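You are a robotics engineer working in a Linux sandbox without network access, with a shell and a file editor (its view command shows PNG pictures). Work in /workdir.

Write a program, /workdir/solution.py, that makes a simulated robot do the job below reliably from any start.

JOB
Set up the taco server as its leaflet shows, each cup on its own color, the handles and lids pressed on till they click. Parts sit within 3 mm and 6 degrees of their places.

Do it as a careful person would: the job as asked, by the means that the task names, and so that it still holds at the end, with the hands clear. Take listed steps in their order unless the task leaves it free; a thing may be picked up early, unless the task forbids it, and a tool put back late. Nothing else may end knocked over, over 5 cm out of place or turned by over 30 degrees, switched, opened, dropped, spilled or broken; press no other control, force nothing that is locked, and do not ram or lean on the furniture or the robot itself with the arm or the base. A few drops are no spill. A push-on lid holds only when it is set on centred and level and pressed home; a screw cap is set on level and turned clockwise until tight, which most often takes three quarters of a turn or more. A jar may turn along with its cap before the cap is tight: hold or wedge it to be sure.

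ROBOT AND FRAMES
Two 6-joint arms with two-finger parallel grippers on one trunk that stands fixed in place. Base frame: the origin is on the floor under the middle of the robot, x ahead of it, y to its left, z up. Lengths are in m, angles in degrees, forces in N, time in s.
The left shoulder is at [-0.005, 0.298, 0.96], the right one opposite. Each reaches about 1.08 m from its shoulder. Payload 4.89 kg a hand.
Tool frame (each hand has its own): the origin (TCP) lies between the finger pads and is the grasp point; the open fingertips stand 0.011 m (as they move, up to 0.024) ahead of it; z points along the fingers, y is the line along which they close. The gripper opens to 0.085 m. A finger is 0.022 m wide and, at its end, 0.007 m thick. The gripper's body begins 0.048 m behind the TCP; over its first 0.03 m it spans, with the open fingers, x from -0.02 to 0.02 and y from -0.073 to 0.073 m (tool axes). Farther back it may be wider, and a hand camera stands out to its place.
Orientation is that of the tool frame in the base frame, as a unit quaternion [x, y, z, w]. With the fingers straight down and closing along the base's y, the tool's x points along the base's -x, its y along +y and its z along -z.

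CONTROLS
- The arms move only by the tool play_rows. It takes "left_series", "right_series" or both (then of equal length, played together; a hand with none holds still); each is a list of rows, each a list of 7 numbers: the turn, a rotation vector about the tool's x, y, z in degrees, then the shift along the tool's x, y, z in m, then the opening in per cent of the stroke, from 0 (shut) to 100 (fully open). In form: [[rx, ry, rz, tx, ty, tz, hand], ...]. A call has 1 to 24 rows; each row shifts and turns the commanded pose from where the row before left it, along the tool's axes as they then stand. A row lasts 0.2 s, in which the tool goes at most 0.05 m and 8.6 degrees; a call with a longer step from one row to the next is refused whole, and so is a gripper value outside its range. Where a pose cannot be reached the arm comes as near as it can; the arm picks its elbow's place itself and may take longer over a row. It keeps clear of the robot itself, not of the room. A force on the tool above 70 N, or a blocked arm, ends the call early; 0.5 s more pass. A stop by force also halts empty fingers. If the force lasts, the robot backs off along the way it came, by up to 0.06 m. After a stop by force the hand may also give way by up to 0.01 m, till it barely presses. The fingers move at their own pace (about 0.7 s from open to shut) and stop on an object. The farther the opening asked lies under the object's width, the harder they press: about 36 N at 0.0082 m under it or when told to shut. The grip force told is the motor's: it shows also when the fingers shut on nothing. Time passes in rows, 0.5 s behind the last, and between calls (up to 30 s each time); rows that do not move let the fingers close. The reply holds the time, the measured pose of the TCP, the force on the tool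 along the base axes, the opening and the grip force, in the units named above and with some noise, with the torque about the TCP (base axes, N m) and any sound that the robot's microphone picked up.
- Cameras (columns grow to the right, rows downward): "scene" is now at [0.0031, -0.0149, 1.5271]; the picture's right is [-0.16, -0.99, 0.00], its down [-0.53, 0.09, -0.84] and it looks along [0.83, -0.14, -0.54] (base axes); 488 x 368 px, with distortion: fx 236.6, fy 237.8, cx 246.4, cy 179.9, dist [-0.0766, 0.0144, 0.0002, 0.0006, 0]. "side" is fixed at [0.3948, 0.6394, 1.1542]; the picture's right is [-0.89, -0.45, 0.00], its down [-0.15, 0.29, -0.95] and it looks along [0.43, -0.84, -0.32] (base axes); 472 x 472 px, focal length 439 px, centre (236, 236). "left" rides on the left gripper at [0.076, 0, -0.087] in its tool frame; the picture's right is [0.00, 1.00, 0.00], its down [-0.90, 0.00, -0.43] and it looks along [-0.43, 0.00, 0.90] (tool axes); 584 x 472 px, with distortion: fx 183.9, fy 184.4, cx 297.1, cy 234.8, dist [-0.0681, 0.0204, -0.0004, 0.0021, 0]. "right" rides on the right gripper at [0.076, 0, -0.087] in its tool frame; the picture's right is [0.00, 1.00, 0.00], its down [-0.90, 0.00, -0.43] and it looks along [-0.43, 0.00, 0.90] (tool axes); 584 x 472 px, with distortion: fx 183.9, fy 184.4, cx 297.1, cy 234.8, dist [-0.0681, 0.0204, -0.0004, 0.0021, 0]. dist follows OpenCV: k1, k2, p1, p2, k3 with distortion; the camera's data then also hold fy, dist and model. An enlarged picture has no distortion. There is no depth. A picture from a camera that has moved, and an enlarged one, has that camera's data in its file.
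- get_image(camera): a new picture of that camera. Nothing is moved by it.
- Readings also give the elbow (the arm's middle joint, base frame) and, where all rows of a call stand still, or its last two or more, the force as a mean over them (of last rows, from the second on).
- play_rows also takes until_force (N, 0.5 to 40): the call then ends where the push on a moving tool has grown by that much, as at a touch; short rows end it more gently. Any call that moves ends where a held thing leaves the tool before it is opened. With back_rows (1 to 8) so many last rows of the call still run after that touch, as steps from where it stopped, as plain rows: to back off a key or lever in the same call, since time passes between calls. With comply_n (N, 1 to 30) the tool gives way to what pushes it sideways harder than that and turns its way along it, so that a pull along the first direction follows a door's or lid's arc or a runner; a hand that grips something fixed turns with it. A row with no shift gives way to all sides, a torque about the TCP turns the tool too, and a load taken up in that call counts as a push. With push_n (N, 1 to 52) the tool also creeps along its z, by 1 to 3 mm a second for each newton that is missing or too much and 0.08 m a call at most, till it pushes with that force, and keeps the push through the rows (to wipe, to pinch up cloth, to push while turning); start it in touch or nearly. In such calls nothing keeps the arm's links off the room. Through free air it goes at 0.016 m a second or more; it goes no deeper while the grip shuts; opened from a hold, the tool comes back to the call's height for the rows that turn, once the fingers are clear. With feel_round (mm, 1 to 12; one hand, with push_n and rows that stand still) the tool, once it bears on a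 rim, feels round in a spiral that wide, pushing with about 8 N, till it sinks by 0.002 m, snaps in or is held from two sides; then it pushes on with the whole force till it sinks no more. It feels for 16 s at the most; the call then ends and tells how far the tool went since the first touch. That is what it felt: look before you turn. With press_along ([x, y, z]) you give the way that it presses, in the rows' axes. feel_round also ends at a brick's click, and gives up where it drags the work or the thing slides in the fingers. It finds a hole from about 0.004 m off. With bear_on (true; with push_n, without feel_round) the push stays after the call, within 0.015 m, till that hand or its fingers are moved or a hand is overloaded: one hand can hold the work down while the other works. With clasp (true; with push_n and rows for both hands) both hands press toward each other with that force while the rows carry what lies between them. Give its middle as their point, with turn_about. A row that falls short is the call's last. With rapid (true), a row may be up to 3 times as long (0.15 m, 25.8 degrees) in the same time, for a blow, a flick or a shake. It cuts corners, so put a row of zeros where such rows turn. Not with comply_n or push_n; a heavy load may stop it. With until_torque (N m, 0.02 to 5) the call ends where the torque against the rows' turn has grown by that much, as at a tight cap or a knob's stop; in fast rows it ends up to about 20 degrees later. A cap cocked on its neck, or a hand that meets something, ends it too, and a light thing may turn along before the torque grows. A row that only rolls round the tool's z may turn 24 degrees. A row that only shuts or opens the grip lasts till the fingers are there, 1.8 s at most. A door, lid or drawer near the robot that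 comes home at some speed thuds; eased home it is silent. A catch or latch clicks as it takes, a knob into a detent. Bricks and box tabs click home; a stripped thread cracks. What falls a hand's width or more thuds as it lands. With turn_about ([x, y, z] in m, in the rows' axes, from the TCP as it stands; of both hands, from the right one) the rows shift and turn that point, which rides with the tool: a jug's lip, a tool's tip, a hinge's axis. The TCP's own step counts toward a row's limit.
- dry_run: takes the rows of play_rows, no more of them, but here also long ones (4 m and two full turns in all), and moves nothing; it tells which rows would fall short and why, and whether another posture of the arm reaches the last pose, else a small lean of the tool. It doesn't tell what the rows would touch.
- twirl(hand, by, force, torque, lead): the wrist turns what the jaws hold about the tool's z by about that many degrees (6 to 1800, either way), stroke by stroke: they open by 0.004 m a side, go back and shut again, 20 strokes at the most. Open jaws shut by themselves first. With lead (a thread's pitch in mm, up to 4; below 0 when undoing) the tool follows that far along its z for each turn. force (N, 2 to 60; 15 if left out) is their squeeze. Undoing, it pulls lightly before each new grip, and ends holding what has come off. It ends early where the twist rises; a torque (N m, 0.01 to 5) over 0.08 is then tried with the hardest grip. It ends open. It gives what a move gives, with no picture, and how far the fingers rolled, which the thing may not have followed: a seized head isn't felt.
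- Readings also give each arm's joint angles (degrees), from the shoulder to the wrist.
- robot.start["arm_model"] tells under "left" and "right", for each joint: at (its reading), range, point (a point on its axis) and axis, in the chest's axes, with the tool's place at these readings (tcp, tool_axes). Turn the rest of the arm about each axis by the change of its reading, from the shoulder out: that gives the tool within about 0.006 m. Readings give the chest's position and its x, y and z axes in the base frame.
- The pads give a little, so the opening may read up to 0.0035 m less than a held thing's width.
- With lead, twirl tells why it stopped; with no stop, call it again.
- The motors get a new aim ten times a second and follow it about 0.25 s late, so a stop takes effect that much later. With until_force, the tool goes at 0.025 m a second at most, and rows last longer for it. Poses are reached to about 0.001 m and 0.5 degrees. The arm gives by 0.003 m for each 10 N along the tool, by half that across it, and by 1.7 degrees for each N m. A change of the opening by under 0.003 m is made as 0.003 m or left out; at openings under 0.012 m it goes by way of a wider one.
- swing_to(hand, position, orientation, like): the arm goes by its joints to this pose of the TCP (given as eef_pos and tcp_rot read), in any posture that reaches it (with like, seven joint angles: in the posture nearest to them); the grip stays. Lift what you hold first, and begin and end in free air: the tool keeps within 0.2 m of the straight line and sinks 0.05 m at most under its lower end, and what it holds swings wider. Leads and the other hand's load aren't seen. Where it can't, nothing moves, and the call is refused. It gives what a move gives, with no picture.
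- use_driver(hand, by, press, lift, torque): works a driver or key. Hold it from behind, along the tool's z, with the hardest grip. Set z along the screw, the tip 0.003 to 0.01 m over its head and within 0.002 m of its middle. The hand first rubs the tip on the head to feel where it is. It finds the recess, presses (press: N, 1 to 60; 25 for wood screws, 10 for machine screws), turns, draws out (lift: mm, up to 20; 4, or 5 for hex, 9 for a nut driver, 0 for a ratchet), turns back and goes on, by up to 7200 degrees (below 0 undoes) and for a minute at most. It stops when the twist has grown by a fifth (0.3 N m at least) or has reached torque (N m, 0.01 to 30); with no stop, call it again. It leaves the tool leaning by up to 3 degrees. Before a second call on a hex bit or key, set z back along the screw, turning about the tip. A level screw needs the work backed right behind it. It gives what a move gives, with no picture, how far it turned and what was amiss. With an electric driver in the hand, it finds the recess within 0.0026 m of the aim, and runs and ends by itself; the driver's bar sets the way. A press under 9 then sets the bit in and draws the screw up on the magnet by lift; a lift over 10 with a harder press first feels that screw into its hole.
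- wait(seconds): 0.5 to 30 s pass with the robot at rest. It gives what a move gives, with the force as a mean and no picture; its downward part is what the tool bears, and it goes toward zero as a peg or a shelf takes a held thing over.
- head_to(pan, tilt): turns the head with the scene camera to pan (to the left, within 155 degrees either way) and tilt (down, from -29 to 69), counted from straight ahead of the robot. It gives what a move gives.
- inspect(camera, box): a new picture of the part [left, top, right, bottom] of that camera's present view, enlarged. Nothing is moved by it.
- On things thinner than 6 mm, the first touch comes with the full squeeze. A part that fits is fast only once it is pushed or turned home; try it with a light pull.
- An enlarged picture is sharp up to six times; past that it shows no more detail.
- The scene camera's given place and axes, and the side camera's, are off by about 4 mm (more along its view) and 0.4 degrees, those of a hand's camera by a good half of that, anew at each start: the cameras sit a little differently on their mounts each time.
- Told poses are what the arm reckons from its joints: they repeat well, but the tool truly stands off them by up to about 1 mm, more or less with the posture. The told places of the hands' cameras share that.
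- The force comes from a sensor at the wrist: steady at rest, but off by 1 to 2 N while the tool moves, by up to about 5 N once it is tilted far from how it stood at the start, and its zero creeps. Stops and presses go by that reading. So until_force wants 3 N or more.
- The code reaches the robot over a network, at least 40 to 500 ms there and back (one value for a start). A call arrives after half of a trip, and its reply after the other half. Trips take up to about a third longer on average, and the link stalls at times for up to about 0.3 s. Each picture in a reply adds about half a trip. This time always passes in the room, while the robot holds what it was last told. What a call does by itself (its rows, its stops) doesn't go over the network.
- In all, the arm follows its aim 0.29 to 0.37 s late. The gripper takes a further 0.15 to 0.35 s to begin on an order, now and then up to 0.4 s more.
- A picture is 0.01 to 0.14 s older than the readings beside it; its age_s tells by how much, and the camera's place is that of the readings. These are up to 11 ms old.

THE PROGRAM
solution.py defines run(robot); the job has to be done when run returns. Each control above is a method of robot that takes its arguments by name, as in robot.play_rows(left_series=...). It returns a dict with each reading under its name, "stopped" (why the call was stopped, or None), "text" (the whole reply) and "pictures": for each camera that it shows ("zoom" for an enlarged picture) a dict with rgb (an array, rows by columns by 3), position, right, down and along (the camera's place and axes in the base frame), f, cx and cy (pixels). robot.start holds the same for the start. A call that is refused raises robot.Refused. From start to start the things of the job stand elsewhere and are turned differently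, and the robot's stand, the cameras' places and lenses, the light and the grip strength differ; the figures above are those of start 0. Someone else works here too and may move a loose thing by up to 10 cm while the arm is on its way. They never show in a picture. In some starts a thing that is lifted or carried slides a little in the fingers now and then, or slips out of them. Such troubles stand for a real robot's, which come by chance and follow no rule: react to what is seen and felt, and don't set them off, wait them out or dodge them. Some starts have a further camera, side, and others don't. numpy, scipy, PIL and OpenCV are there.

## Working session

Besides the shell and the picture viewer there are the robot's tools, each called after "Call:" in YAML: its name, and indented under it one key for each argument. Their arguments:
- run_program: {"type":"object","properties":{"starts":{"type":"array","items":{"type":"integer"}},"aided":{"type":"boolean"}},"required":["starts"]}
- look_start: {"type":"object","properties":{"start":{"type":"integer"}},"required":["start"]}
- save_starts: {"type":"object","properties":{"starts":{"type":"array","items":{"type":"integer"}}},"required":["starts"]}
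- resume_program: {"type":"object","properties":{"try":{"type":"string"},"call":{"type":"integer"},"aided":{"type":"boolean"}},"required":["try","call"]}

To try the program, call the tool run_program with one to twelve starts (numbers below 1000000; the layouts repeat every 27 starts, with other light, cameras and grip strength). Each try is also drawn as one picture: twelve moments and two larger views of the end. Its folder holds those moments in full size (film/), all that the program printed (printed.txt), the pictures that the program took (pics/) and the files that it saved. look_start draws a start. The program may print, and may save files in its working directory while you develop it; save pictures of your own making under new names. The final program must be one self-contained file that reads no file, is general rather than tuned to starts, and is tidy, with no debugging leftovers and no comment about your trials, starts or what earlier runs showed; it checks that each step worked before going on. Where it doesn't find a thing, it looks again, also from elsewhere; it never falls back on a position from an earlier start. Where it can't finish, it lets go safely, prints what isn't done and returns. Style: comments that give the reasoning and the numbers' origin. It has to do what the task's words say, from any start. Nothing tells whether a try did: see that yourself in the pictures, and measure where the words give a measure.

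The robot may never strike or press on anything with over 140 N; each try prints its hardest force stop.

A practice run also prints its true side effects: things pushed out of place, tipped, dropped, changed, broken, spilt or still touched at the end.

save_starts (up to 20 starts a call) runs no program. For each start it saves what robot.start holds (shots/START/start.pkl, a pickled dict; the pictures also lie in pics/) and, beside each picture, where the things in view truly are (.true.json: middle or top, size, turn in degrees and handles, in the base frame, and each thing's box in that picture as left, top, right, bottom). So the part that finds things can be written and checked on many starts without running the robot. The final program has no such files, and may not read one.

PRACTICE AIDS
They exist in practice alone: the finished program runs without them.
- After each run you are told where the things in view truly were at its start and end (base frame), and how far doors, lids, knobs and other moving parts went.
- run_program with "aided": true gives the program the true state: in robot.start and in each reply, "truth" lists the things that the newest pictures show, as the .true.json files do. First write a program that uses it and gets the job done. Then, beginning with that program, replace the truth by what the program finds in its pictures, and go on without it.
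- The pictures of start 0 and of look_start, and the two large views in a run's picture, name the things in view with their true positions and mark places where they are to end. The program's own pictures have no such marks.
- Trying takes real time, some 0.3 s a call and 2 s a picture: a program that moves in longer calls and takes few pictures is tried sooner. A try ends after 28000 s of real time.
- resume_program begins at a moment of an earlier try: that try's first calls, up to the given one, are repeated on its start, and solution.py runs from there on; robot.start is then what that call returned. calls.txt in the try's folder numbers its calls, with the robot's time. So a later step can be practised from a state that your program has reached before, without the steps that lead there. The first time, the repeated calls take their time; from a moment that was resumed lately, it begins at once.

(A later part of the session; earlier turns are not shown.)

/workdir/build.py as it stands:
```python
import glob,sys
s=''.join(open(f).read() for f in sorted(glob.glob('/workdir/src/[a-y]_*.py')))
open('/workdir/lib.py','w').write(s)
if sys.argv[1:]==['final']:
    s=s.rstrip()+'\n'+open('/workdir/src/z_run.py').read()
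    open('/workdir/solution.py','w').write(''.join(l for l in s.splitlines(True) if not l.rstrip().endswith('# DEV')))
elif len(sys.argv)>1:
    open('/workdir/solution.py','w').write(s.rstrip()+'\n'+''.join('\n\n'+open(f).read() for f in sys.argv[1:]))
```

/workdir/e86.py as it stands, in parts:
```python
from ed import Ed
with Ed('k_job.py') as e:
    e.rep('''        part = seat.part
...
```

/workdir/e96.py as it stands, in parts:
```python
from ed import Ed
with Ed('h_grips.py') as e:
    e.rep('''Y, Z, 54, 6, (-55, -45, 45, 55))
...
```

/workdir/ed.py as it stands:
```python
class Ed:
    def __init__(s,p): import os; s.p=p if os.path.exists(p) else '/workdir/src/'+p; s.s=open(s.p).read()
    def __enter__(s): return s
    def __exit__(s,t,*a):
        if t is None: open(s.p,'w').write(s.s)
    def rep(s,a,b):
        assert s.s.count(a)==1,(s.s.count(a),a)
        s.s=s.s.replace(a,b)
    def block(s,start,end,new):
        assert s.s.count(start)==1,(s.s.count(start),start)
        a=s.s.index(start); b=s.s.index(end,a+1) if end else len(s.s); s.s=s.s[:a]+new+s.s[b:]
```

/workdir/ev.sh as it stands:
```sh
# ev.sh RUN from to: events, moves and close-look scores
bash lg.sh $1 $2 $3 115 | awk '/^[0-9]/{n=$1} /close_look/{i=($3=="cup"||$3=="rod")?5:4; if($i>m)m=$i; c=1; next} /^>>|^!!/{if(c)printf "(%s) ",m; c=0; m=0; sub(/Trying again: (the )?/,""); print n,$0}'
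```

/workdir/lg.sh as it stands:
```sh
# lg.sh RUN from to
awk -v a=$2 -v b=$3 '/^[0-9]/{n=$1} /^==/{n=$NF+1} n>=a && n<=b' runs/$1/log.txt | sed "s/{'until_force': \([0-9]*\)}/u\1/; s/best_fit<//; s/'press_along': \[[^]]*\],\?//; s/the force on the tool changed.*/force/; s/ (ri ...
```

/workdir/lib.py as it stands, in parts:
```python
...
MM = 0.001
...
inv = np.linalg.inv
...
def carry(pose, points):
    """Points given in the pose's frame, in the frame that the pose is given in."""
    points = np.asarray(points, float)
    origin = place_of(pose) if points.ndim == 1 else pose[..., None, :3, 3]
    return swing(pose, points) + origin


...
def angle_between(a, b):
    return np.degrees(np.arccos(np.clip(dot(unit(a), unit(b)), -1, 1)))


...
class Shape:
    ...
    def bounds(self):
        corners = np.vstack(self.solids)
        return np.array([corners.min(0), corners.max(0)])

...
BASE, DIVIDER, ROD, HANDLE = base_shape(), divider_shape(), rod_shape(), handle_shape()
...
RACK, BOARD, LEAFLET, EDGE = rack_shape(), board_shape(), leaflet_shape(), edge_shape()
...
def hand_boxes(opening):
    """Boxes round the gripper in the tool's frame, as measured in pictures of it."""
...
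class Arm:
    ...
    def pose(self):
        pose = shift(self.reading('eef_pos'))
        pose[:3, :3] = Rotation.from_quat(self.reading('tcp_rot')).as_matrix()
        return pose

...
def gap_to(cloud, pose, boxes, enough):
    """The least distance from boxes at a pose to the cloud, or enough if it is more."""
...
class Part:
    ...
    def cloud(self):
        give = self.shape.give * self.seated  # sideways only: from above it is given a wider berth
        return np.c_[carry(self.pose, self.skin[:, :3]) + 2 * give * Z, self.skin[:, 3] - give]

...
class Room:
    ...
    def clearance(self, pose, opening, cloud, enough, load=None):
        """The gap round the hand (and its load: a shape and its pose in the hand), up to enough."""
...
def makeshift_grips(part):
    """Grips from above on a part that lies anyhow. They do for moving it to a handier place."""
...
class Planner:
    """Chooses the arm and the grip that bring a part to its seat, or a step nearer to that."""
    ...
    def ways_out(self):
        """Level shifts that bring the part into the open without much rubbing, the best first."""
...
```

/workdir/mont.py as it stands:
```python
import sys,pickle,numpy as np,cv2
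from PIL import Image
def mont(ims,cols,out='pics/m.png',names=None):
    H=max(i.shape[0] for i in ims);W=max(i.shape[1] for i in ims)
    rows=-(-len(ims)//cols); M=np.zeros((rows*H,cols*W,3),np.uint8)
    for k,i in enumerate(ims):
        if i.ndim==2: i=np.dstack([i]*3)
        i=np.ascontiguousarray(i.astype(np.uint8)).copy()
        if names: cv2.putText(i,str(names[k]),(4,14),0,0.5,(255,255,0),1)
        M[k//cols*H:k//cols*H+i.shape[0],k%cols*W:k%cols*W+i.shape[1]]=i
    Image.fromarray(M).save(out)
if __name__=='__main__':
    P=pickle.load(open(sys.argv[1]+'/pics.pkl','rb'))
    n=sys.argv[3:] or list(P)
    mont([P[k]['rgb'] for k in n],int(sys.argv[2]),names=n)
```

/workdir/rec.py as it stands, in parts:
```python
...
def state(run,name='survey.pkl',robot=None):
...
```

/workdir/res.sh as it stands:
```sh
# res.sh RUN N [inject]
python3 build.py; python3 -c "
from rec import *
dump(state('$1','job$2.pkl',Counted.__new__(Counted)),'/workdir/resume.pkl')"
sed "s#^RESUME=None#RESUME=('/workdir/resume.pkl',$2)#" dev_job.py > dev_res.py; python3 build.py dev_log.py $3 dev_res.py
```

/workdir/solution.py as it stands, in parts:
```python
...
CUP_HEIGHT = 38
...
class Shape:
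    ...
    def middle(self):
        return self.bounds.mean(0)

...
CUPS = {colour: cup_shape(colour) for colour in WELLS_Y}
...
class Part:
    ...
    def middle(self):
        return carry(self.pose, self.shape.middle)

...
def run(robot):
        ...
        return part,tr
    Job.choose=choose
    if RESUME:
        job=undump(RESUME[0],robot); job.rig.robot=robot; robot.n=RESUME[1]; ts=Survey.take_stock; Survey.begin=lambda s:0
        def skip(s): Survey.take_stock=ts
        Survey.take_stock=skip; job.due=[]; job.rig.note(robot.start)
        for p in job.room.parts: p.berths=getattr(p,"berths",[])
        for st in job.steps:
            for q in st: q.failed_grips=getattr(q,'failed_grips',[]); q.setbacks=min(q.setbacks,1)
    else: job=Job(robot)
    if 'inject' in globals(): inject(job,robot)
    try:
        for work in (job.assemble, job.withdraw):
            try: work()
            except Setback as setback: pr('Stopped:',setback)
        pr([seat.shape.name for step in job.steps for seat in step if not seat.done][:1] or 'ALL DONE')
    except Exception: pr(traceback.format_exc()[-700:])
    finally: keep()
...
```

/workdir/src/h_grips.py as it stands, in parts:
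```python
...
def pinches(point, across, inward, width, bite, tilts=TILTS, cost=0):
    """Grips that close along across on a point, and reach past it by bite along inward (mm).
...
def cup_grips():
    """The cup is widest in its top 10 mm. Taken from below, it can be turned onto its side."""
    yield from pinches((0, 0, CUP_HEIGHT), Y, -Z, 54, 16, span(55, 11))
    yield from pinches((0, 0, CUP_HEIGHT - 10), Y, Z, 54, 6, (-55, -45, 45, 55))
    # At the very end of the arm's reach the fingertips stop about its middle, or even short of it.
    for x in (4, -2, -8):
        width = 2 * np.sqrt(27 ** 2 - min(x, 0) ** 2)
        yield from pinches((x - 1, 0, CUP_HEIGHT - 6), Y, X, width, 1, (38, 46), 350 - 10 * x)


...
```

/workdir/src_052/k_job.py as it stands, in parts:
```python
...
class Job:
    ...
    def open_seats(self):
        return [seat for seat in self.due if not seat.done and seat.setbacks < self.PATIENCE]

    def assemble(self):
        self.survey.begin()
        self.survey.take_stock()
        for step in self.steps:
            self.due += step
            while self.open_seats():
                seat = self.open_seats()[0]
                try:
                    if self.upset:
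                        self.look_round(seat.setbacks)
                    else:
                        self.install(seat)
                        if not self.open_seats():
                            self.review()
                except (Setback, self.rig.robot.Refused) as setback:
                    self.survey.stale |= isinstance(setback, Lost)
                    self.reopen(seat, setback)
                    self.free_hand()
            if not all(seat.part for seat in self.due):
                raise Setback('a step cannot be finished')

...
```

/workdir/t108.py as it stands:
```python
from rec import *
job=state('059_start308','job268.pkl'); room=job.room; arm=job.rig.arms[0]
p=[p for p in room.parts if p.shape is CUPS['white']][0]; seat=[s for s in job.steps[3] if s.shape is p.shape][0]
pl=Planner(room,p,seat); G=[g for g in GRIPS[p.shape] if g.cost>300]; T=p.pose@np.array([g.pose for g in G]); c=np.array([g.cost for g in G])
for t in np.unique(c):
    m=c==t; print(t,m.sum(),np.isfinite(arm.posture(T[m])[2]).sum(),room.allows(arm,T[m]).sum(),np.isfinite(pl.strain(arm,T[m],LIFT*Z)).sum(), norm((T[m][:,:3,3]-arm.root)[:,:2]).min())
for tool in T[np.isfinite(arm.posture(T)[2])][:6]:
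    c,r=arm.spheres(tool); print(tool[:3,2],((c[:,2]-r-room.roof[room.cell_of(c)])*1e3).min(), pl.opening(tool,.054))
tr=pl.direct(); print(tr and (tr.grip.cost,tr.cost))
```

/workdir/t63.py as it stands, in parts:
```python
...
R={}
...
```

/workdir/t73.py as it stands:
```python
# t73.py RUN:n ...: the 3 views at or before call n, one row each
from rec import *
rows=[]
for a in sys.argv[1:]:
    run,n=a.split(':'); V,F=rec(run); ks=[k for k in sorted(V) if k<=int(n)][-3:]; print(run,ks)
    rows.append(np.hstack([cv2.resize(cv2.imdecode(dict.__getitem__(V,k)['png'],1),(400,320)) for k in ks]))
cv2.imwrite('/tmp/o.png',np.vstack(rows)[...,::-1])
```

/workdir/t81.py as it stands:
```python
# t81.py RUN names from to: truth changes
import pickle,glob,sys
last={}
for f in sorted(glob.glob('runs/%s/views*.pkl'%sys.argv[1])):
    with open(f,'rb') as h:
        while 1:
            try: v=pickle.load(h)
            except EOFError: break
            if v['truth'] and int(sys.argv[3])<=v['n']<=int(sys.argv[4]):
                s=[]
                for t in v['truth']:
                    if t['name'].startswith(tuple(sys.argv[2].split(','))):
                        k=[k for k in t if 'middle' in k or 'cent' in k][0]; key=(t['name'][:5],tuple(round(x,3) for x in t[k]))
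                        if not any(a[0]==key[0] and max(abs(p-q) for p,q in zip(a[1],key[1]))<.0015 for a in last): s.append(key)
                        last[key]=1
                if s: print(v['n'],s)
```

View /tmp/o.png

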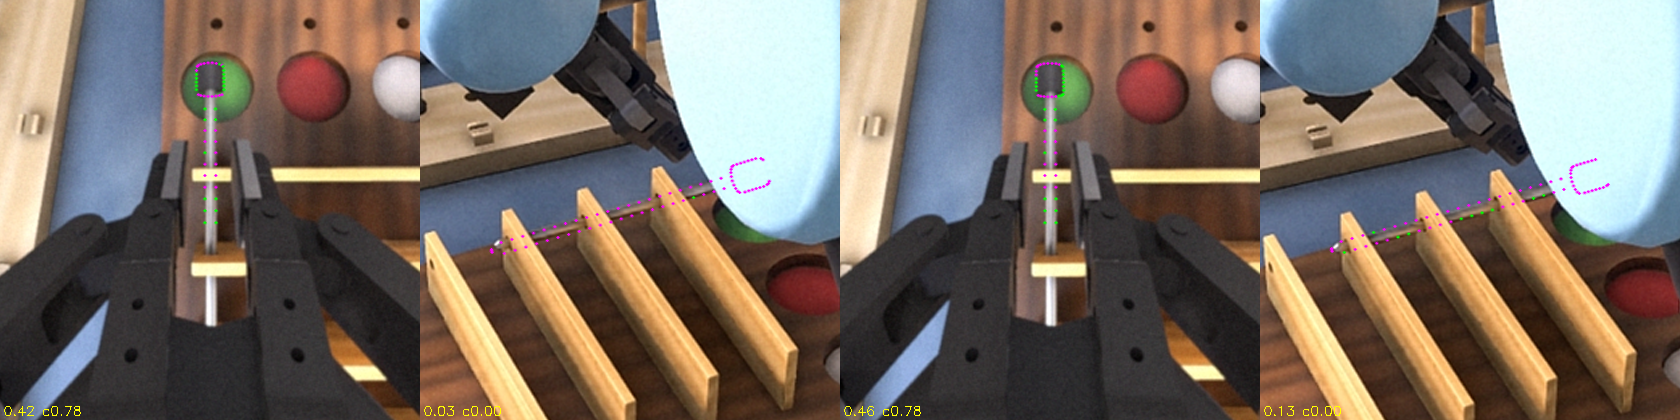

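```bash
cd /workdir && cat > e97.py <<'E'
from ed import Ed
with Ed('k_job.py') as e:
    e.rep('''    def assemble(self):''','''    def next_seat(self):
        """The first open seat. A troublesome cup waits for the others: they may be in the way."""
        seats = self.open_seats()
        cups = itertools.takewhile(lambda seat: seat.shape in CUPS.values(), seats)
        return min(cups, key=lambda seat: seat.setbacks // 3, default=seats[0])

    def assemble(self):''')
    e.rep('''seat = self.open_seats()[0]''','''seat = self.next_seat()''')
E
python3 e97.py; bash res.sh 059_start308 268; echo 'CAP=60' >> solution.py
```

```text
(no output)
```

Call:
resume_program:
  try: "059_start308"
  call: 268
  aided: true

```text
start 308: the program ran to its end; ended at 862 s after 60 calls; force stops 0; side effects: none; picture: runs/061_start308/film.png
truly, at the start (base frame, m): taco server base middle [0.763, -0.368, 0.75], turned -86.0 degrees; rack divider middle [0.723, -0.042, 0.77], turned -104.0 degrees; rack divider middle [0.715, -0.077, 0.77], turned -104.0 degrees; rack divider middle [0.706, -0.112, 0.77], turned -104.0 degrees; rack divider middle [0.697, -0.147, 0.77], turned -104.0 degrees; taco shell middle [0.973, 0.008, 0.767], turned -175.0 degrees; taco shell middle [0.881, -0.096, 0.775], turned -82.0 degrees; taco shell middle [0.889, -0.149, 0.775], turned -82.0 degrees; tie rod middle [0.908, -0.39, 0.766], turned -180.0 degrees; guacamole cup middle [0.787, -0.593, 0.759], turned -88.0 degrees; dip spoon middle [0.948, -0.45, 0.79], turned -90.0 degrees; salsa cup middle [0.96, -0.593, 0.759], turned -7.0 degrees; dip spoon middle [0.948, -0.485, 0.79], turned -90.0 degrees; sour cream cup middle [1.068, -0.669, 0.759],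 turned 134.0 degrees; dip spoon middle [0.948, -0.52, 0.79], turned -90.0 degrees; carrying handle middle [0.976, -0.232, 0.747], turned 30.0 degrees
truly, at the end (base frame, m): taco server base middle [0.763, -0.368, 0.75], turned -86.0 degrees; rack divider middle [0.765, -0.388, 0.776], turned -86.0 degrees; rack divider middle [0.762, -0.344, 0.776], turned -86.0 degrees; rack divider middle [0.759, -0.3, 0.776], turned -86.0 degrees; rack divider middle [0.756, -0.256, 0.776], turned -86.0 degrees; taco shell middle [0.973, 0.008, 0.767], turned -175.0 degrees; taco shell middle [0.881, -0.096, 0.775], turned -82.0 degrees; taco shell middle [0.889, -0.149, 0.775], turned -82.0 degrees; tie rod middle [0.829, -0.321, 0.785], turned 4.0 degrees; guacamole cup middle [0.787, -0.593, 0.759], turned -88.0 degrees; dip spoon middle [0.948, -0.45, 0.79], turned -90.0 degrees; salsa cup middle [0.96, -0.593, 0.759], turned -7.0 degrees; dip spoon middle [0.948, -0.485, 0.79], turned -90.0 degrees; sour cream cup middle [1.111, -0.722, 0.759], turned 170.0 degrees; dip spoon middle [0.948, -0.52, 0.79], turned -90.0 degrees; carrying handle middle [0.773, -0.516, 0.774], turned 94.0 degrees
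275 jaws missed white cup. | 325 no white cup is in sight and in reach. | 328 trace
    views = self.views_round(np.vstack(ends + square), 0.25, 5)
  File "solution.py", line 1808, in views_round
    views.append(arm.camera.view(points))
                 ~~~~~~~~~~~~~~~^^^^^^^^
  File "solution.py", line 2778, in view
    v=view0(s,points); v.n=robot.n; v.cam=s.name; v.tool=s.carrier; v.rgb8=v.rgb.astype(np.uint8)
  File "solution.py", line 1154, in view
    picture = self.rig.robot.inspect(camera=self.name, box=box)['pictures']['zoom']
              ~~~~~~~~~~~~~~~~~~~~~~^^^^^^^^^^^^^^^^^^^^^^^^^^^
  File "solution.py", line 2755, in call
    if len(CALLS)>CAP: raise KeyboardError('cap')
                       ^^^^^^^^^^^^^^^^^^^^^^^^^^
<run_path>.KeyboardError: cap
 |
```

```bash
cd /workdir && bash lg.sh 061_start308 0 276 140; grep -n "def cup" -A16 src/b_shapes.py | cut -d- -f2-; grep -n "def tip_ahead" -A5 lib.py | cut -d- -f2-
```

```text
== white cup 268
 misfit white cup [297.8 38.7 -11.4] .1
>> white cup tilt 0 at [ 1.104 -.719 .759] seat(r w52 t44>44 c515) 1s
 misfit white cup [-0. 0. 0.] .0
269 r 20 79.2 [1.0416, -.7003, .8145] F [1.4, -1.0, .5] w .0665 .0 
 fit white cup look .89 [64] [-.2 -0. -.3 0. -0. 0. ]
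 fit white cup look .89 [64] [-.5 0. -.2 0. 0. 0. ]
271 r 4 74.5 [1.0415, -.7003, .8147] F [1.4, -1.0, .7] w .0632 .1 
272 r 4 74.5 u10 [1.0742, -.71, .7787] F [1.2, .0, .3] w .0632 .1 
273 r 1 55.2 [1.0741, -.71, .7788] F [1.0, -.2, .1] w .042 .1 stopped in row 1: the held thing left the tool 
274 r 1 74.5 [1.0741, -.71, .779] F [1.0, .0, .1] w .0636 .1 
275 r 7 74.5 [1.0406, -.6994, .8148] F [1.5, -.8, .2] w .0636 .1 
!! Trying again: the jaws missed the white cup.
276 r 14 74.5 [1.0469, -.6886, .9179] F [-.7, -.1, .6] w .0636 .0 
259:def cup_shape(colour):
    shape = Shape(colour + ' cup', round_about=2)
    shape.ring((0, 0, CUP_HEIGHT), 27, 36)
    shape.ring((0, 0, CUP_HEIGHT), 24, 18, hole=True)
    shape.ring((0, 0, 1), 23.6, 28, -Z, taper=0.2)
    shape.tube(line((0, 0, 28), (0, 0, 37), 2), 27)
    shape.solid((-24, -24, 0), (24, 24, CUP_HEIGHT))
    heights = np.arange(0, CUP_HEIGHT, 2)
    shape.drum(np.minimum(23.6 + heights / 8, 27), heights)
    shape.patch(colour, [(0, 0, 35), *circle((0, 0, 36), 19, 8)[1:]])
    shape.squeeze = 4.5 * MM
    shape.rest(0)
    shape.rest(23.4, Y, 83, fallen=True)
    shape.rest(CUP_HEIGHT, Y, 180, fallen=True)
    return shape


1073:def tip_ahead(opening):
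    """How far the fingertips stand ahead of the TCP: they swing on links 57 mm long."""
    return np.sqrt(0.057 ** 2 - (opening / 2 - 0.006) ** 2) - 0.0325


def hand_boxes(opening):
```

```bash
cd /workdir && cat > e98.py <<'E'
from ed import Ed
with Ed('h_grips.py') as e:
    e.rep('''    # At the very end of the arm's reach the fingertips stop about its middle, or even short of it.
    for x in (4, -2, -8):
        width = 2 * np.sqrt(27 ** 2 - min(x, 0) ** 2)
        yield from pinches((x - 1, 0, CUP_HEIGHT - 6), Y, X, width, 1, (38, 46), 350 - 10 * x)
''','''    # At the very end of the arm's reach, the fingertips only just pass its middle.
    for bite in (6, 3):
        yield from pinches((0, 0, CUP_HEIGHT - 6), Y, X, 54, bite, (35, 41), 400 - 10 * bite)
''')
E
python3 e98.py; python3 build.py;  python3 t108.py | grep -v '^\['; bash res.sh 059_start308 268; echo 'CAP=75' >> solution.py; sed -i 's/q.setbacks=min(q.setbacks,1)/q.setbacks=min(q.setbacks,3)/; s/format_exc()\[-700:\]/format_exc()[-60:]/' solution.py
```

```text
364.5 50 1 0 0 1.0686765444921609
373.62 50 0 0 0 1.0690895399490847
394.5 50 3 0 0 1.065677156227182
403.62 50 1 1 1 1.0660901544030272
(403.62, np.float64(496.85582130824224))
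```

Call:
resume_program:
  try: "059_start308"
  call: 268
  aided: true

```text
start 308: the program ran to its end; ended at 818 s after 75 calls; force stops 0; side effects: taco lid0 is still touched; picture: runs/062_start308/film.png
truly, at the start (base frame, m): taco server base middle [0.763, -0.368, 0.75], turned -86.0 degrees; rack divider middle [0.723, -0.042, 0.77], turned -104.0 degrees; rack divider middle [0.715, -0.077, 0.77], turned -104.0 degrees; rack divider middle [0.706, -0.112, 0.77], turned -104.0 degrees; rack divider middle [0.697, -0.147, 0.77], turned -104.0 degrees; taco shell middle [0.973, 0.008, 0.767], turned -175.0 degrees; taco shell middle [0.881, -0.096, 0.775], turned -82.0 degrees; taco shell middle [0.889, -0.149, 0.775], turned -82.0 degrees; tie rod middle [0.908, -0.39, 0.766], turned -180.0 degrees; guacamole cup middle [0.787, -0.593, 0.759], turned -88.0 degrees; dip spoon middle [0.948, -0.45, 0.79], turned -90.0 degrees; salsa cup middle [0.96, -0.593, 0.759], turned -7.0 degrees; dip spoon middle [0.948, -0.485, 0.79], turned -90.0 degrees; sour cream cup middle [1.068, -0.669, 0.759], turned 134.0 degrees; dip spoon middle [0.948, -0.52, 0.79], turned -90.0 degrees; carrying handle middle [0.976, -0.232, 0.747], turned 30.0 degrees
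truly, at the end (base frame, m): taco server base middle [0.763, -0.368, 0.75], turned -86.0 degrees; rack divider middle [0.765, -0.388, 0.776], turned -86.0 degrees; rack divider middle [0.762, -0.344, 0.776], turned -86.0 degrees; rack divider middle [0.759, -0.3, 0.776], turned -86.0 degrees; rack divider middle [0.756, -0.256, 0.776], turned -86.0 degrees; taco shell middle [0.973, 0.008, 0.767], turned -175.0 degrees; taco shell middle [0.881, -0.096, 0.775], turned -82.0 degrees; taco shell middle [0.889, -0.149, 0.775], turned -82.0 degrees; tie rod middle [0.829, -0.321, 0.785], turned 4.0 degrees; guacamole cup middle [0.833, -0.439, 0.77], turned -95.0 degrees; dip spoon middle [0.948, -0.45, 0.79], turned -90.0 degrees; salsa cup middle [0.769, -0.444, 0.77], turned -3.0 degrees; dip spoon middle [0.948, -0.485, 0.79], turned -90.0 degrees; sour cream cup middle [0.706, -0.448, 0.77], turned -170.0 degrees; dip spoon middle [0.948, -0.52, 0.79], turned -90.0 degrees; carrying handle middle [0.773, -0.516, 0.774], turned 94.0 degrees
343    ^^^^^^^^^^^^^^^^^^^^^^^^^^
<run_path>.KeyboardError: cap
 |
```

```bash
cd /workdir; bash ev.sh 062_start308 0 400; cp -r src src_062; python3 build.py final; cp solution.py final_062.py; python3 build.py dev_log.py dev_job.py
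```

```text
 >> white cup tilt 0 at [ 1.104 -.719 .759] seat(r w54 t49>49 c497) 1s
282 >> red cup tilt 0 at [ .96 -.593 .759] seat(r w54 t11>11 c4) 1s
297 >> green cup tilt 0 at [ .786 -.592 .759] seat(r w54 t0>0 c1) 1s
315 >> lid tilt 0 at [ .892 -.757 .75 ] seat(r w18 t11>11 c4) 2s
337 >> lid tilt 0 at [ .667 -.619 .751] seat(r w18 t0>0 c0) 1s
343 !! ^^^^^^^^^^^^^^^^^^^^^^^^^^
```

Call:
run_program:
  starts: [314,315,316,318,319,321]
  aided: true

```text
start 314: the program ran to its end; ended at 847 s after 459 calls; force stops 0; side effects: none; picture: runs/063_start314/film.png
truly, at the start (base frame, m): taco server base middle [0.728, -0.322, 0.75], turned -95.0 degrees; rack divider middle [0.716, 0.01, 0.77], turned -94.0 degrees; rack divider middle [0.714, -0.026, 0.77], turned -94.0 degrees; rack divider middle [0.711, -0.062, 0.77], turned -94.0 degrees; rack divider middle [0.709, -0.098, 0.77], turned -94.0 degrees; taco shell middle [0.873, 0.011, 0.775], turned -89.0 degrees; taco shell middle [0.874, -0.043, 0.775], turned -89.0 degrees; taco shell middle [0.874, -0.097, 0.775], turned -89.0 degrees; tie rod middle [0.908, -0.34, 0.766], turned -180.0 degrees; guacamole cup middle [0.866, -0.634, 0.759], turned 88.0 degrees; dip spoon middle [0.948, -0.4, 0.79], turned -90.0 degrees; salsa cup middle [0.671, -0.591, 0.759], turned -16.0 degrees; dip spoon middle [0.948, -0.435, 0.79], turned -90.0 degrees; sour cream cup middle [0.981, -0.545, 0.759], turned -136.0 degrees; dip spoon middle [0.948, -0.47, 0.79], turned -90.0 degrees; carrying handle middle [1.006, -0.114, 0.747], turned -164.0 degrees
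truly, at the end (base frame, m): taco server base middle [0.728, -0.322, 0.75], turned -95.0 degrees; rack divider middle [0.726, -0.342, 0.776], turned -95.0 degrees; rack divider middle [0.729, -0.298, 0.776], turned -95.0 degrees; rack divider middle [0.733, -0.254, 0.776], turned -95.0 degrees; rack divider middle [0.737, -0.21, 0.776], turned -95.0 degrees; taco shell middle [0.734, -0.232, 0.787], turned -95.0 degrees; taco shell middle [0.727, -0.32, 0.787], turned -95.0 degrees; taco shell middle [0.731, -0.276, 0.787], turned -95.0 degrees; tie rod middle [0.8, -0.286, 0.785], turned 175.0 degrees; guacamole cup middle [0.785, -0.403, 0.77], turned 138.0 degrees; dip spoon middle [0.717, -0.442, 0.791], turned -95.0 degrees; salsa cup middle [0.722, -0.398, 0.77], turned 7.0 degrees; dip spoon middle [0.781, -0.447, 0.791], turned -95.0 degrees; sour cream cup middle [0.658, -0.392, 0.77], turned -122.0 degrees; dip spoon middle [0.654, -0.436, 0.791], turned -95.0 degrees; carrying handle middle [0.74, -0.175, 0.774], turned 85.0 degrees
459 ALL DONE |

start 315: the program ran to its end; ended at 797 s after 440 calls; force stops 0; side effects: none; picture: runs/063_start315/film.png
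truly, at the start (base frame, m): taco server base middle [0.752, -0.316, 0.75], turned -93.0 degrees; rack divider middle [0.72, 0.016, 0.77], turned -105.0 degrees; rack divider middle [0.711, -0.018, 0.77], turned -105.0 degrees; rack divider middle [0.701, -0.053, 0.77], turned -105.0 degrees; rack divider middle [0.692, -0.088, 0.77], turned -105.0 degrees; taco shell middle [0.919, 0.032, 0.775], turned -96.0 degrees; taco shell middle [0.914, -0.022, 0.775], turned -96.0 degrees; taco shell middle [0.909, -0.076, 0.775], turned -96.0 degrees; tie rod middle [0.908, -0.34, 0.766], turned -180.0 degrees; guacamole cup middle [0.729, -0.567, 0.759], turned -12.0 degrees; dip spoon middle [0.948, -0.4, 0.79], turned -90.0 degrees; salsa cup middle [0.791, -0.741, 0.759], turned 35.0 degrees; dip spoon middle [0.948, -0.435, 0.79], turned -90.0 degrees; sour cream cup middle [0.651, -0.711, 0.759], turned 148.0 degrees; dip spoon middle [0.948, -0.47, 0.79], turned -90.0 degrees; carrying handle middle [0.948, -0.225, 0.771], turned 0.0 degrees
truly, at the end (base frame, m): taco server base middle [0.753, -0.316, 0.75], turned -93.0 degrees; rack divider middle [0.752, -0.336, 0.776], turned -93.0 degrees; rack divider middle [0.754, -0.292, 0.776], turned -93.0 degrees; rack divider middle [0.756, -0.248, 0.776], turned -93.0 degrees; rack divider middle [0.757, -0.204, 0.776], turned -93.0 degrees; taco shell middle [0.757, -0.225, 0.787], turned -93.0 degrees; taco shell middle [0.753, -0.314, 0.787], turned -93.0 degrees; taco shell middle [0.756, -0.269, 0.787], turned -92.0 degrees; tie rod middle [0.823, -0.277, 0.785], turned 177.0 degrees; guacamole cup middle [0.814, -0.395, 0.77], turned 38.0 degrees; dip spoon middle [0.683, -0.433, 0.791], turned -93.0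 degrees; salsa cup middle [0.75, -0.392, 0.77], turned 79.0 degrees; dip spoon middle [0.748, -0.436, 0.791], turned -93.0 degrees; sour cream cup middle [0.686, -0.389, 0.77], turned 178.0 degrees; dip spoon middle [0.811, -0.439, 0.791], turned -93.0 degrees; carrying handle middle [0.746, -0.464, 0.774], turned -92.0 degrees
440 ALL DONE |

start 316: the program ran to its end; ended at 1415 s after 595 calls; force stops 0; side effects: none; picture: runs/063_start316/film.png
truly, at the start (base frame, m): taco server base middle [0.73, -0.329, 0.75], turned -83.0 degrees; rack divider middle [0.708, 0.008, 0.77], turned -109.0 degrees; rack divider middle [0.697, -0.026, 0.77], turned -109.0 degrees; rack divider middle [0.685, -0.06, 0.77], turned -109.0 degrees; rack divider middle [0.673, -0.094, 0.77], turned -109.0 degrees; taco shell middle [0.907, 0.03, 0.775], turned -102.0 degrees; taco shell middle [0.896, -0.023, 0.775], turned -102.0 degrees; taco shell middle [0.885, -0.076, 0.775], turned -102.0 degrees; tie rod middle [0.885, -0.336, 0.766], turned 178.0 degrees; guacamole cup middle [0.71, -0.6, 0.759], turned 50.0 degrees; dip spoon middle [0.923, -0.398, 0.79], turned -92.0 degrees; salsa cup middle [0.955, -0.637, 0.759], turned -84.0 degrees; dip spoon middle [0.922, -0.433, 0.79], turned -92.0 degrees; sour cream cup middle [0.94, -0.539, 0.759], turned 76.0 degrees; dip spoon middle [0.921, -0.468, 0.79], turned -92.0 degrees; carrying handle middle [0.929, -0.223, 0.771], turned -2.0 degrees
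truly, at the end (base frame, m): taco server base middle [0.731, -0.329, 0.75], turned -83.0 degrees; rack divider middle [0.733, -0.349, 0.776], turned -83.0 degrees; rack divider middle [0.728, -0.305, 0.776], turned -83.0 degrees; rack divider middle [0.722, -0.262, 0.776], turned -83.0 degrees; rack divider middle [0.717, -0.218, 0.776], turned -83.0 degrees; taco shell middle [0.907, 0.03, 0.775], turned -102.0 degrees; taco shell middle [0.896, -0.023, 0.775], turned -102.0 degrees; taco shell middle [0.885, -0.076, 0.775], turned -102.0 degrees; tie rod middle [0.856, -0.385, 0.746], turned 21.0 degrees; guacamole cup middle [0.71, -0.6, 0.759], turned 50.0 degrees; dip spoon middle [0.923, -0.398, 0.79], turned -92.0 degrees; salsa cup middle [0.955, -0.637, 0.759], turned -84.0 degrees; dip spoon middle [0.922, -0.433, 0.79], turned -92.0 degrees; sour cream cup middle [1.02, -0.593, 0.759], turned 75.0 degrees; dip spoon middle [0.921, -0.468, 0.79], turned -92.0 degrees; carrying handle middle [0.93, -0.223, 0.771], turned -2.0 degrees
125 held thing left tool. | 192 no tie rod is in sight and in reach. | 280 no tie rod is in sight and in reach. | 337 fallen tie rod is not in sight. | 366 no tie rod is in sight and in reach. | 408 fallen tie rod is not in sight. | 441 tie rod is not where it was. | 498 fallen tie rod is not in sight. | 534 jaws missed tie rod. | 593 fallen tie rod is not in sight. | 593 Stopped: a step cannot be finished | 595 ['tie rod'] |

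start 318: the program ran to its end; ended at 1219 s after 571 calls; force stops 0; side effects: none; picture: runs/063_start318/film.png
truly, at the start (base frame, m): taco server base middle [0.753, -0.273, 0.75], turned -91.0 degrees; rack divider middle [0.725, 0.042, 0.77], turned -96.0 degrees; rack divider middle [0.721, 0.007, 0.77], turned -96.0 degrees; rack divider middle [0.717, -0.029, 0.77], turned -96.0 degrees; rack divider middle [0.713, -0.065, 0.77], turned -96.0 degrees; taco shell middle [0.937, 0.104, 0.767], turned 42.0 degrees; taco shell middle [0.881, 0.01, 0.775], turned -93.0 degrees; taco shell middle [0.878, -0.044, 0.775], turned -93.0 degrees; tie rod middle [0.906, -0.28, 0.766], turned -176.0 degrees; guacamole cup middle [0.793, -0.517, 0.759], turned 101.0 degrees; dip spoon middle [0.95, -0.337, 0.79], turned -86.0 degrees; salsa cup middle [0.917, -0.495, 0.759], turned -119.0 degrees; dip spoon middle [0.953, -0.372, 0.79], turned -86.0 degrees; sour cream cup middle [0.812, -0.652, 0.759], turned -16.0 degrees; dip spoon middle [0.955, -0.407, 0.79], turned -86.0 degrees; carrying handle middle [0.938, -0.162, 0.771], turned 4.0 degrees
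truly, at the end (base frame, m): taco server base middle [0.753, -0.273, 0.75], turned -91.0 degrees; rack divider middle [0.753, -0.293, 0.776], turned -91.0 degrees; rack divider middle [0.754, -0.249, 0.776], turned -91.0 degrees; rack divider middle [0.754, -0.205, 0.776], turned -91.0 degrees; rack divider middle [0.755, -0.161, 0.776], turned -91.0 degrees; taco shell middle [0.754, -0.182, 0.787], turned 89.0 degrees; taco shell middle [0.753, -0.27, 0.787], turned -91.0 degrees; taco shell middle [0.754, -0.227, 0.787], turned -91.0 degrees; tie rod middle [0.823, -0.232, 0.785], turned 179.0 degrees; guacamole cup middle [0.816, -0.351, 0.77], turned 145.0 degrees; dip spoon middle [0.751, -0.394, 0.791], turned -91.0 degrees; salsa cup middle [0.752, -0.349, 0.77], turned -115.0 degrees; dip spoon middle [0.815, -0.395, 0.791], turned -91.0 degrees; sour cream cup middle [0.689, -0.348, 0.77], turned 33.0 degrees; dip spoon middle [0.687, -0.392, 0.791], turned -91.0 degrees; carrying handle middle [0.756, -0.125, 0.774], turned -91.0 degrees
329 spoon did not come along. | 359 spoon did not come along. | 393 base is not where it was. | 571 ALL DONE |

start 319: the program ran to its end; ended at 1010 s after 478 calls; force stops 0; side effects: none; picture: runs/063_start319/film.png
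truly, at the start (base frame, m): taco server base middle [0.746, -0.31, 0.75], turned -91.0 degrees; rack divider middle [0.725, 0.002, 0.77], turned -90.0 degrees; rack divider middle [0.725, -0.034, 0.77], turned -90.0 degrees; rack divider middle [0.726, -0.07, 0.77], turned -90.0 degrees; rack divider middle [0.726, -0.106, 0.77], turned -90.0 degrees; taco shell middle [0.784, 0.056, 0.767], turned 92.0 degrees; taco shell middle [0.892, -0.055, 0.775], turned -90.0 degrees; taco shell middle [0.892, -0.109, 0.775], turned -90.0 degrees; tie rod middle [0.908, -0.34, 0.766], turned -180.0 degrees; guacamole cup middle [0.687, -0.632, 0.759], turned -132.0 degrees; dip spoon middle [0.948, -0.4, 0.79], turned -90.0 degrees; salsa cup middle [0.831, -0.558, 0.759], turned -86.0 degrees; dip spoon middle [0.948, -0.435, 0.79], turned -90.0 degrees; sour cream cup middle [0.696, -0.541, 0.759], turned 94.0 degrees; dip spoon middle [0.948, -0.47, 0.79], turned -90.0 degrees; carrying handle middle [0.959, -0.535, 0.747], turned -112.0 degrees
truly, at the end (base frame, m): taco server base middle [0.745, -0.311, 0.75], turned -91.0 degrees; rack divider middle [0.745, -0.33, 0.776], turned -91.0 degrees; rack divider middle [0.746, -0.287, 0.776], turned -91.0 degrees; rack divider middle [0.747, -0.243, 0.776], turned -91.0 degrees; rack divider middle [0.747, -0.199, 0.776], turned -91.0 degrees; taco shell middle [0.745, -0.264, 0.787], turned 89.0 degrees; taco shell middle [0.746, -0.221, 0.787], turned -91.0 degrees; taco shell middle [0.745, -0.308, 0.787], turned -91.0 degrees; tie rod middle [0.815, -0.27, 0.785], turned 179.0 degrees; guacamole cup middle [0.808, -0.388, 0.77], turned -144.0 degrees; dip spoon middle [0.679, -0.429, 0.791], turned -91.0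 degrees; salsa cup middle [0.744, -0.386, 0.77], turned -69.0 degrees; dip spoon middle [0.743, -0.43, 0.791], turned -91.0 degrees; sour cream cup middle [0.68, -0.385, 0.77], turned 106.0 degrees; dip spoon middle [0.807, -0.432, 0.791], turned -91.0 degrees; carrying handle middle [0.742, -0.459, 0.774], turned -91.0 degrees
478 ALL DONE |

start 321: the program ran to its end; ended at 962 s after 473 calls; force stops 0; side effects: none; picture: runs/063_start321/film.png
truly, at the start (base frame, m): taco server base middle [0.737, -0.325, 0.75], turned -87.0 degrees; rack divider middle [0.72, -0.006, 0.77], turned -90.0 degrees; rack divider middle [0.72, -0.042, 0.77], turned -90.0 degrees; rack divider middle [0.72, -0.078, 0.77], turned -90.0 degrees; rack divider middle [0.72, -0.114, 0.77], turned -90.0 degrees; taco shell middle [0.767, 0.057, 0.767], turned -98.0 degrees; taco shell middle [0.905, -0.053, 0.775], turned -95.0 degrees; taco shell middle [0.9, -0.107, 0.775], turned -95.0 degrees; tie rod middle [0.896, -0.332, 0.766], turned -179.0 degrees; guacamole cup middle [0.76, -0.557, 0.759], turned -177.0 degrees; dip spoon middle [0.937, -0.391, 0.79], turned -89.0 degrees; salsa cup middle [1.037, -0.605, 0.759], turned 161.0 degrees; dip spoon middle [0.938, -0.426, 0.79], turned -89.0 degrees; sour cream cup middle [0.951, -0.607, 0.759], turned -173.0 degrees; dip spoon middle [0.938, -0.461, 0.79], turned -89.0 degrees; carrying handle middle [1.027, -0.155, 0.747], turned 171.0 degrees
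truly, at the end (base frame, m): taco server base middle [0.737, -0.325, 0.75], turned -87.0 degrees; rack divider middle [0.738, -0.345, 0.776], turned -87.0 degrees; rack divider middle [0.736, -0.301, 0.776], turned -87.0 degrees; rack divider middle [0.734, -0.257, 0.776], turned -88.0 degrees; rack divider middle [0.732, -0.213, 0.776], turned -88.0 degrees; taco shell middle [0.734, -0.28, 0.787], turned -87.0 degrees; taco shell middle [0.733, -0.235, 0.787], turned -87.0 degrees; taco shell middle [0.736, -0.322, 0.787], turned -87.0 degrees; tie rod middle [0.804, -0.28, 0.785], turned -177.0 degrees; guacamole cup middle [0.805, -0.398, 0.77], turned 160.0 degrees; dip spoon middle [0.678, -0.448, 0.791], turned -87.0 degrees; salsa cup middle [0.741, -0.401, 0.77], turned 161.0 degrees; dip spoon middle [0.742, -0.445, 0.791], turned -88.0 degrees; sour cream cup middle [0.676, -0.403, 0.77], turned -169.0 degrees; dip spoon middle [0.806, -0.442, 0.791], turned -87.0 degrees; carrying handle middle [0.73, -0.177, 0.774], turned 93.0 degrees
261 jaws missed lid. | 473 ALL DONE |
```

```bash
cd /workdir; python3 build.py; bash ev.sh 063_start316 115 600; python3 t81.py 063_start316 tie 115 600; python3 t73.py 063_start316:138 063_start316:145
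```

```text
116 >> tie rod tilt 0 at [ .883 -.335 .766] seat(r w6 t37>37 c45) 0s
125 !! stopped in row 7: the held thing left the tool.
(.49) 190 !! no tie rod is in sight and in reach.
(.52) 278 !! no tie rod is in sight and in reach.
(.39) 335 !! fallen tie rod is not in sight.
364 !! no tie rod is in sight and in reach.
(.50) 406 !! fallen tie rod is not in sight.
437 >> tie rod tilt 2 at [ .72 -.818 .746] table(r w16 t40>11 c174) 15s
440 !! tie rod is not where it was.
(.14) 496 !! fallen tie rod is not in sight.
525 >> tie rod tilt 0 at [ .927 -.267 .767] table(r w16 t0>2 c186) 10s
534 !! jaws missed the tie rod.
(.21) 591 !! fallen tie rod is not in sight.
591 !! Stopped: a step cannot be finished
595 !! ['tie rod']
115 [('tie r', (0.885, -0.336, 0.766))]
130 [('tie r', (0.856, -0.385, 0.746))]
063_start316 [132, 135, 137]
063_start316 [140, 142, 145]
```

View /tmp/o.png

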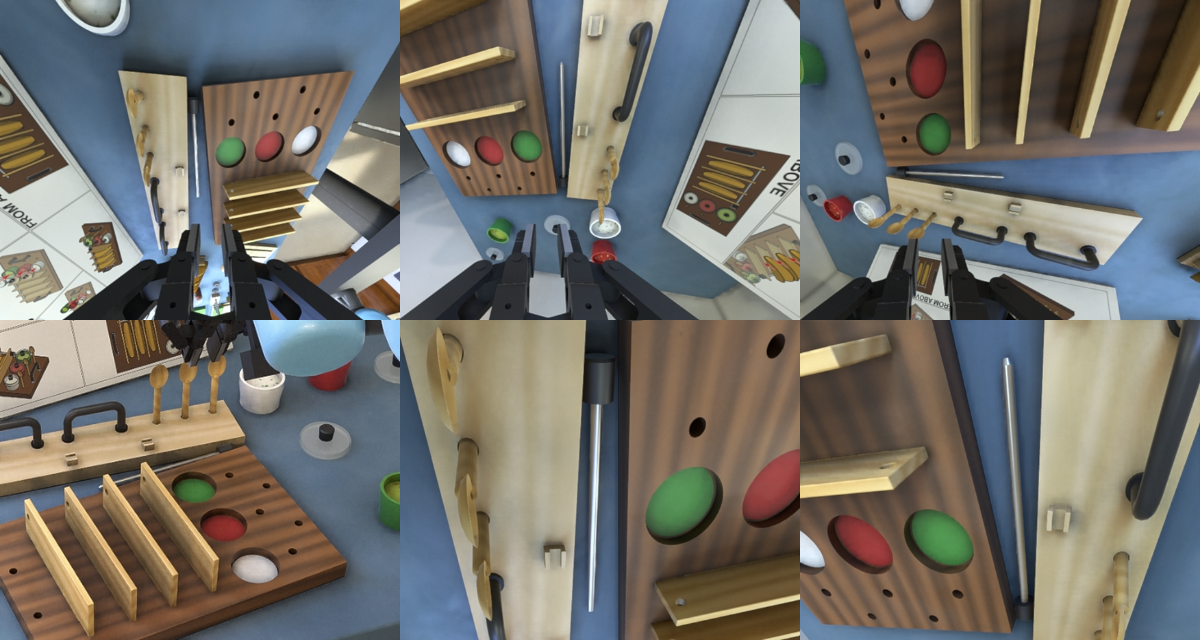

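```bash
cd /workdir && ls runs/063_start316/job*| tr '\n' ' '; grep -n "def hand_boxes" -A24 lib.py | cut -d- -f2-; grep -n "def skin" -A12 lib.py | cut -d- -f2-; cat > t110.py <<'E'
from rec import *
job=state('063_start316','job192.pkl'); room=job.room; arm=job.rig.arms[0]
p=[p for p in room.parts if p.shape is ROD][0]; seat=job.steps[1][0]; print(p.middle*1e3,p.pose[:3,0],p.astray,ROD.bounds*1e3)
b=[q for q in room.parts if q.shape is BOARD][0]; print(BOARD.bounds*1e3,b.pose[2,3])
for x in (8,-30,-70,-110,-140):
    q=carry(p.pose,x*MM*X); print(x,(abs(carry(inv(room.base.pose),q)[1])-BASE.bounds[1,1])*1e3,carry(inv(b.pose),q)*1e3)
pl=Planner(room,p,seat); G=list(makeshift_grips(p)); R=[]
for g in G:
    t=p.pose@g.pose; R.append((round(room.clearance(t,max(.012,g.width+.003),pl.cloud,.01)*1e3,1),round(g.pose[0,3]*1e3),round(g.width*1e3),round(angle_between(t[:3,2],-Z)),[round(gap_to(c,t,hand_boxes(.012),.01)*1e3,1) for c in (room.clutter,b.cloud(),room.base.cloud())]))
print(len(G)); 
for r in sorted(R)[::-2][:5]: print(*r[:4],*r[4])
print(np.array(pl.ways_out())[:8]*1e3)
E
python3 t110.py; bash lg.sh 063_start316 125 192 120 | grep close_look
```

```text
runs/063_start316/job118.pkl runs/063_start316/job125.pkl runs/063_start316/job192.pkl runs/063_start316/job280.pkl runs/063_start316/job337.pkl runs/063_start316/job366.pkl runs/063_start316/job408.pkl runs/063_start316/job439.pkl runs/063_start316/job441.pkl runs/063_start316/job45.pkl runs/063_start316/job47.pkl runs/063_start316/job498.pkl runs/063_start316/job527.pkl runs/063_start316/job534.pkl runs/063_start316/job593.pkl runs/063_start316/job595.pkl runs/063_start316/job63.pkl runs/063_start316/job65.pkl runs/063_start316/job80.pkl runs/063_start316/job82.pkl runs/063_start316/job97.pkl runs/063_start316/job99.pkl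 1078:def hand_boxes(opening):
    """Boxes round the gripper in the tool's frame, as measured in pictures of it."""
    tip, half = tip_ahead(opening) / MM, opening / 2 / MM
    boxes = [((-19, -48 - 0.7 * half, tip - 75), (19, 48 + 0.7 * half, tip - 60)),  # links
             ((-20, -64 - 0.3 * half, -100), (20, 64 + 0.3 * half, tip - 75)),
             ((-38, -38, -220), (38, 38, -90)),    # body
             ((-56, -17, -126), (-30, 17, -80)),   # the box on its back
             ((84, -17, -125), (100, 17, -82)),    # camera
             ((38, -17, -125), (84, 17, -91))]
    for side in (1, -1):
        for wide, inner, outer, back, front in ((11, 0, 6.5, 38, 0),      # pad
                                                (7.5, 6.5, 13.5, 45, 7),  # its carrier
                                                (14, 0, 32, 60, 42)):     # knuckle
            low, high = sorted((side * (half + inner), side * (half + outer)))
            boxes.append(((-wide, low, tip - back), (wide, high, tip - front)))
    return np.array(boxes) * MM


def between(start, end, step=ROW_SHIFT, long_way=False):
    """Poses from start (left out) to end, at most one row apart.

    The turn about the vertical is made on its own, so that what is held stays upright.
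    """
    change = end[:3, :3] @ start[:3, :3].T
    yaw = np.degrees(np.arctan2(change[1, 0] - change[0, 1], change[0, 0] + change[1, 1]))
1356:def skin(shape):
    """Points on a part's surface, each with a radius, for keeping clear of it."""
    radii = np.abs(shape.wire[:, 12])
    points = [np.c_[shape.wire[:, :3], radii][radii < 6 * MM]]
    step = max(6 * MM, shape.radius / 25)
    for low, high in shape.solids:
        grid = filling(low, high, step)
        grid = grid[(grid[:, 2] == high[2]) | (grid[:, 0] == low[0])]  # its top and its front
        if shape.round_about == 2:
            grid = grid[norm(grid[:, :2]) <= high[0]]
        points.append(np.c_[grid, np.zeros(len(grid))])
    return np.vstack(points)

[ 855.76 -384.54  746.29] [ 0.05 -1.    0.03] True [[-146.   -8.   -8.]
 [  16.    8.    8.]]
[[-160.   -35.   -18. ]
 [ 160.    35.     8.5]] 0.7583514013582568
8 11.738011088787442 [132.26 -43.75 -10.02]
-30 14.438930778858467 [ 94.41 -46.83 -11.24]
-70 17.282004136827762 [ 54.56 -50.08 -12.54]
-110 20.125077494797168 [ 14.71 -53.33 -13.83]
-140 22.25738251327411 [-15.17 -55.77 -14.8 ]
2840
-0.2 -128 6 0 10.0 0.3 1.7
-0.5 -120 6 0 10.0 -0.5 1.0
-0.8 -116 6 20 10.0 -0.8 1.0
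-0.8 -116 6 20 10.0 -0.8 1.0
-0.9 8 16 40 10.0 -3.1 6.0
[[-3.62 65.9   0.  ]
 [-3.29 59.91  0.  ]
 [-2.96 53.92  0.  ]
 [-2.63 47.93  0.  ]
 [-2.31 41.94  0.  ]
 [-1.98 35.95  0.  ]]
 fit tie rod free_fit<close_look .49 [68, 75, 66, 39] [ .4 -.1 .1 -.1 -1.3 -1.1]
 fit tie rod free_fit<close_look .44 [67, 72, 66, 41] [ 0. .3 -0. 0. 0. 1.2]
 fit tie rod free_fit<close_look .29 [45, 32, 60, 16] [-1. .4 .4 0. .4 1.1]
 fit tie rod free_fit<close_look .24 [48, 48, 54, 41] [ .1 -.9 2.6 -0. -1. -.3]
 fit tie rod free_fit<close_look .37 [67, 70, 66, 38] [ .5 -1. -.2 -.1 -1.5 -.9]
 fit tie rod free_fit<close_look .36 [65, 69, 65, 41] [-.3 .5 -0. 0. -0. .7]
```

```bash
cd /workdir && grep -n "    def rows" -A92 src/e_arm.py | cut -d- -f2- | awk '/def (rows|follow|nudge|push|play)\(/{p=1} /def (jaws|pinch_lightly|move)\(/{p=0} p'; grep -n "def put_base" -A8 src/f_room.py | cut -d- -f2-;  grep -n "def distance_from" -A8 src/f_room.py | cut -d- -f2-; grep -n "self.bare" src/f_room.py
```

```text
194:    def rows(self, poses):
        """The rows that lead through the poses."""
        hand = float(np.clip(100 * self.opening / STROKE, 0, 100))
        steps = [six_of(inv(a) @ b).round(9).tolist() for a, b in zip([self.aim, *poses], poses)]
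        return [[*step[3:], *step[:3], hand] for step in steps]

    def manages(self, path):
        """Does the robot agree that it can follow a path? Only a steep hand leaves doubt."""
        if path[:, 2, 2].max() < -0.5:
            return True
        rows = self.rows(path[::-(len(path) // ROWS_A_CALL + 1)][::-1])
        verdict = self.rig.robot.dry_run(**{f'{self.side}_series': rows})['text']
        return 'would fall short' not in verdict

    def play(self, poses, **options):
        """Play a row for each pose. Gives the reason of a stop, if any."""
        rows = self.rows(poses)
        for first in range(0, len(rows), ROWS_A_CALL):
            series = {f'{self.side}_series': rows[first:first + ROWS_A_CALL]}
            stopped = self.rig.note(self.rig.robot.play_rows(**series, **options))
            if stopped:
                return stopped
        return None

    def follow(self, poses, settle=1, **options):
        """Go through the poses, and stand still for some rows at the end."""
        path = [self.aim, *poses]
        stopped = self.play(path[1:] + path[-1:] * settle, **options)
        # Rows go on from the commanded pose, which the tool misses by half a millimetre at
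        # random. Only a stop, giving way or falling short puts that pose where the tool is.
        miss = six_of(inv(path[-1]) @ self.pose)
        gave_way = stopped or 'push_n' in options or norm(miss[:3]) > 3 * MM
        self.aim = path[-1] @ motion(miss * (1 if gave_way else 0.25))
        return stopped

    def nudge(self, way, step=0.02, **options):
        return self.move(shift(way) @ self.aim, step, **options)

    def push(self, way, force, seconds=1.0, **options):
        """Creep along a direction till the tool pushes with that force."""
        along = [float(v) for v in swing(inv(self.pose), way)]
        return self.follow([], int(seconds / 0.2), push_n=force, press_along=along, **options)

155:    def put_base(self, pose):
        """Note where the base is; what sits on it goes along."""
        change = pose @ inv(self.base.pose)
        for part in self.parts:
            if part is self.base or part.seated:
                part.pose = change @ part.pose

    @property
    def landmark(self):
148:    def distance_from(self, parts):
        """Each cell's distance from the nearest of the parts, seen from above."""
        free = np.ones_like(self.top)
        for part in parts:
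            free[self.cell_of(part.cloud())] = False
        return ndimage.distance_transform_edt(free) * (CELL if parts else np.inf)

    def put_base(self, pose):
        """Note where the base is; what sits on it goes along."""
74:        self.top = self.bare = self.low = self.stand = self.strange = self.roof > 0
115:        self.bare, covered = sightings(self.cells)
118:        self.bare |= self.distance_from([self.base, *set(self.parts) - set(holders)]) < 0.012
119:        self.bare &= self.top
133:        solid[self.stand & ~self.bare] = levels < STAND_HEIGHT * MM
136:        strange = self.top & ~self.bare & ~self.low & (self.distance_from(self.parts) > 0.06)
```

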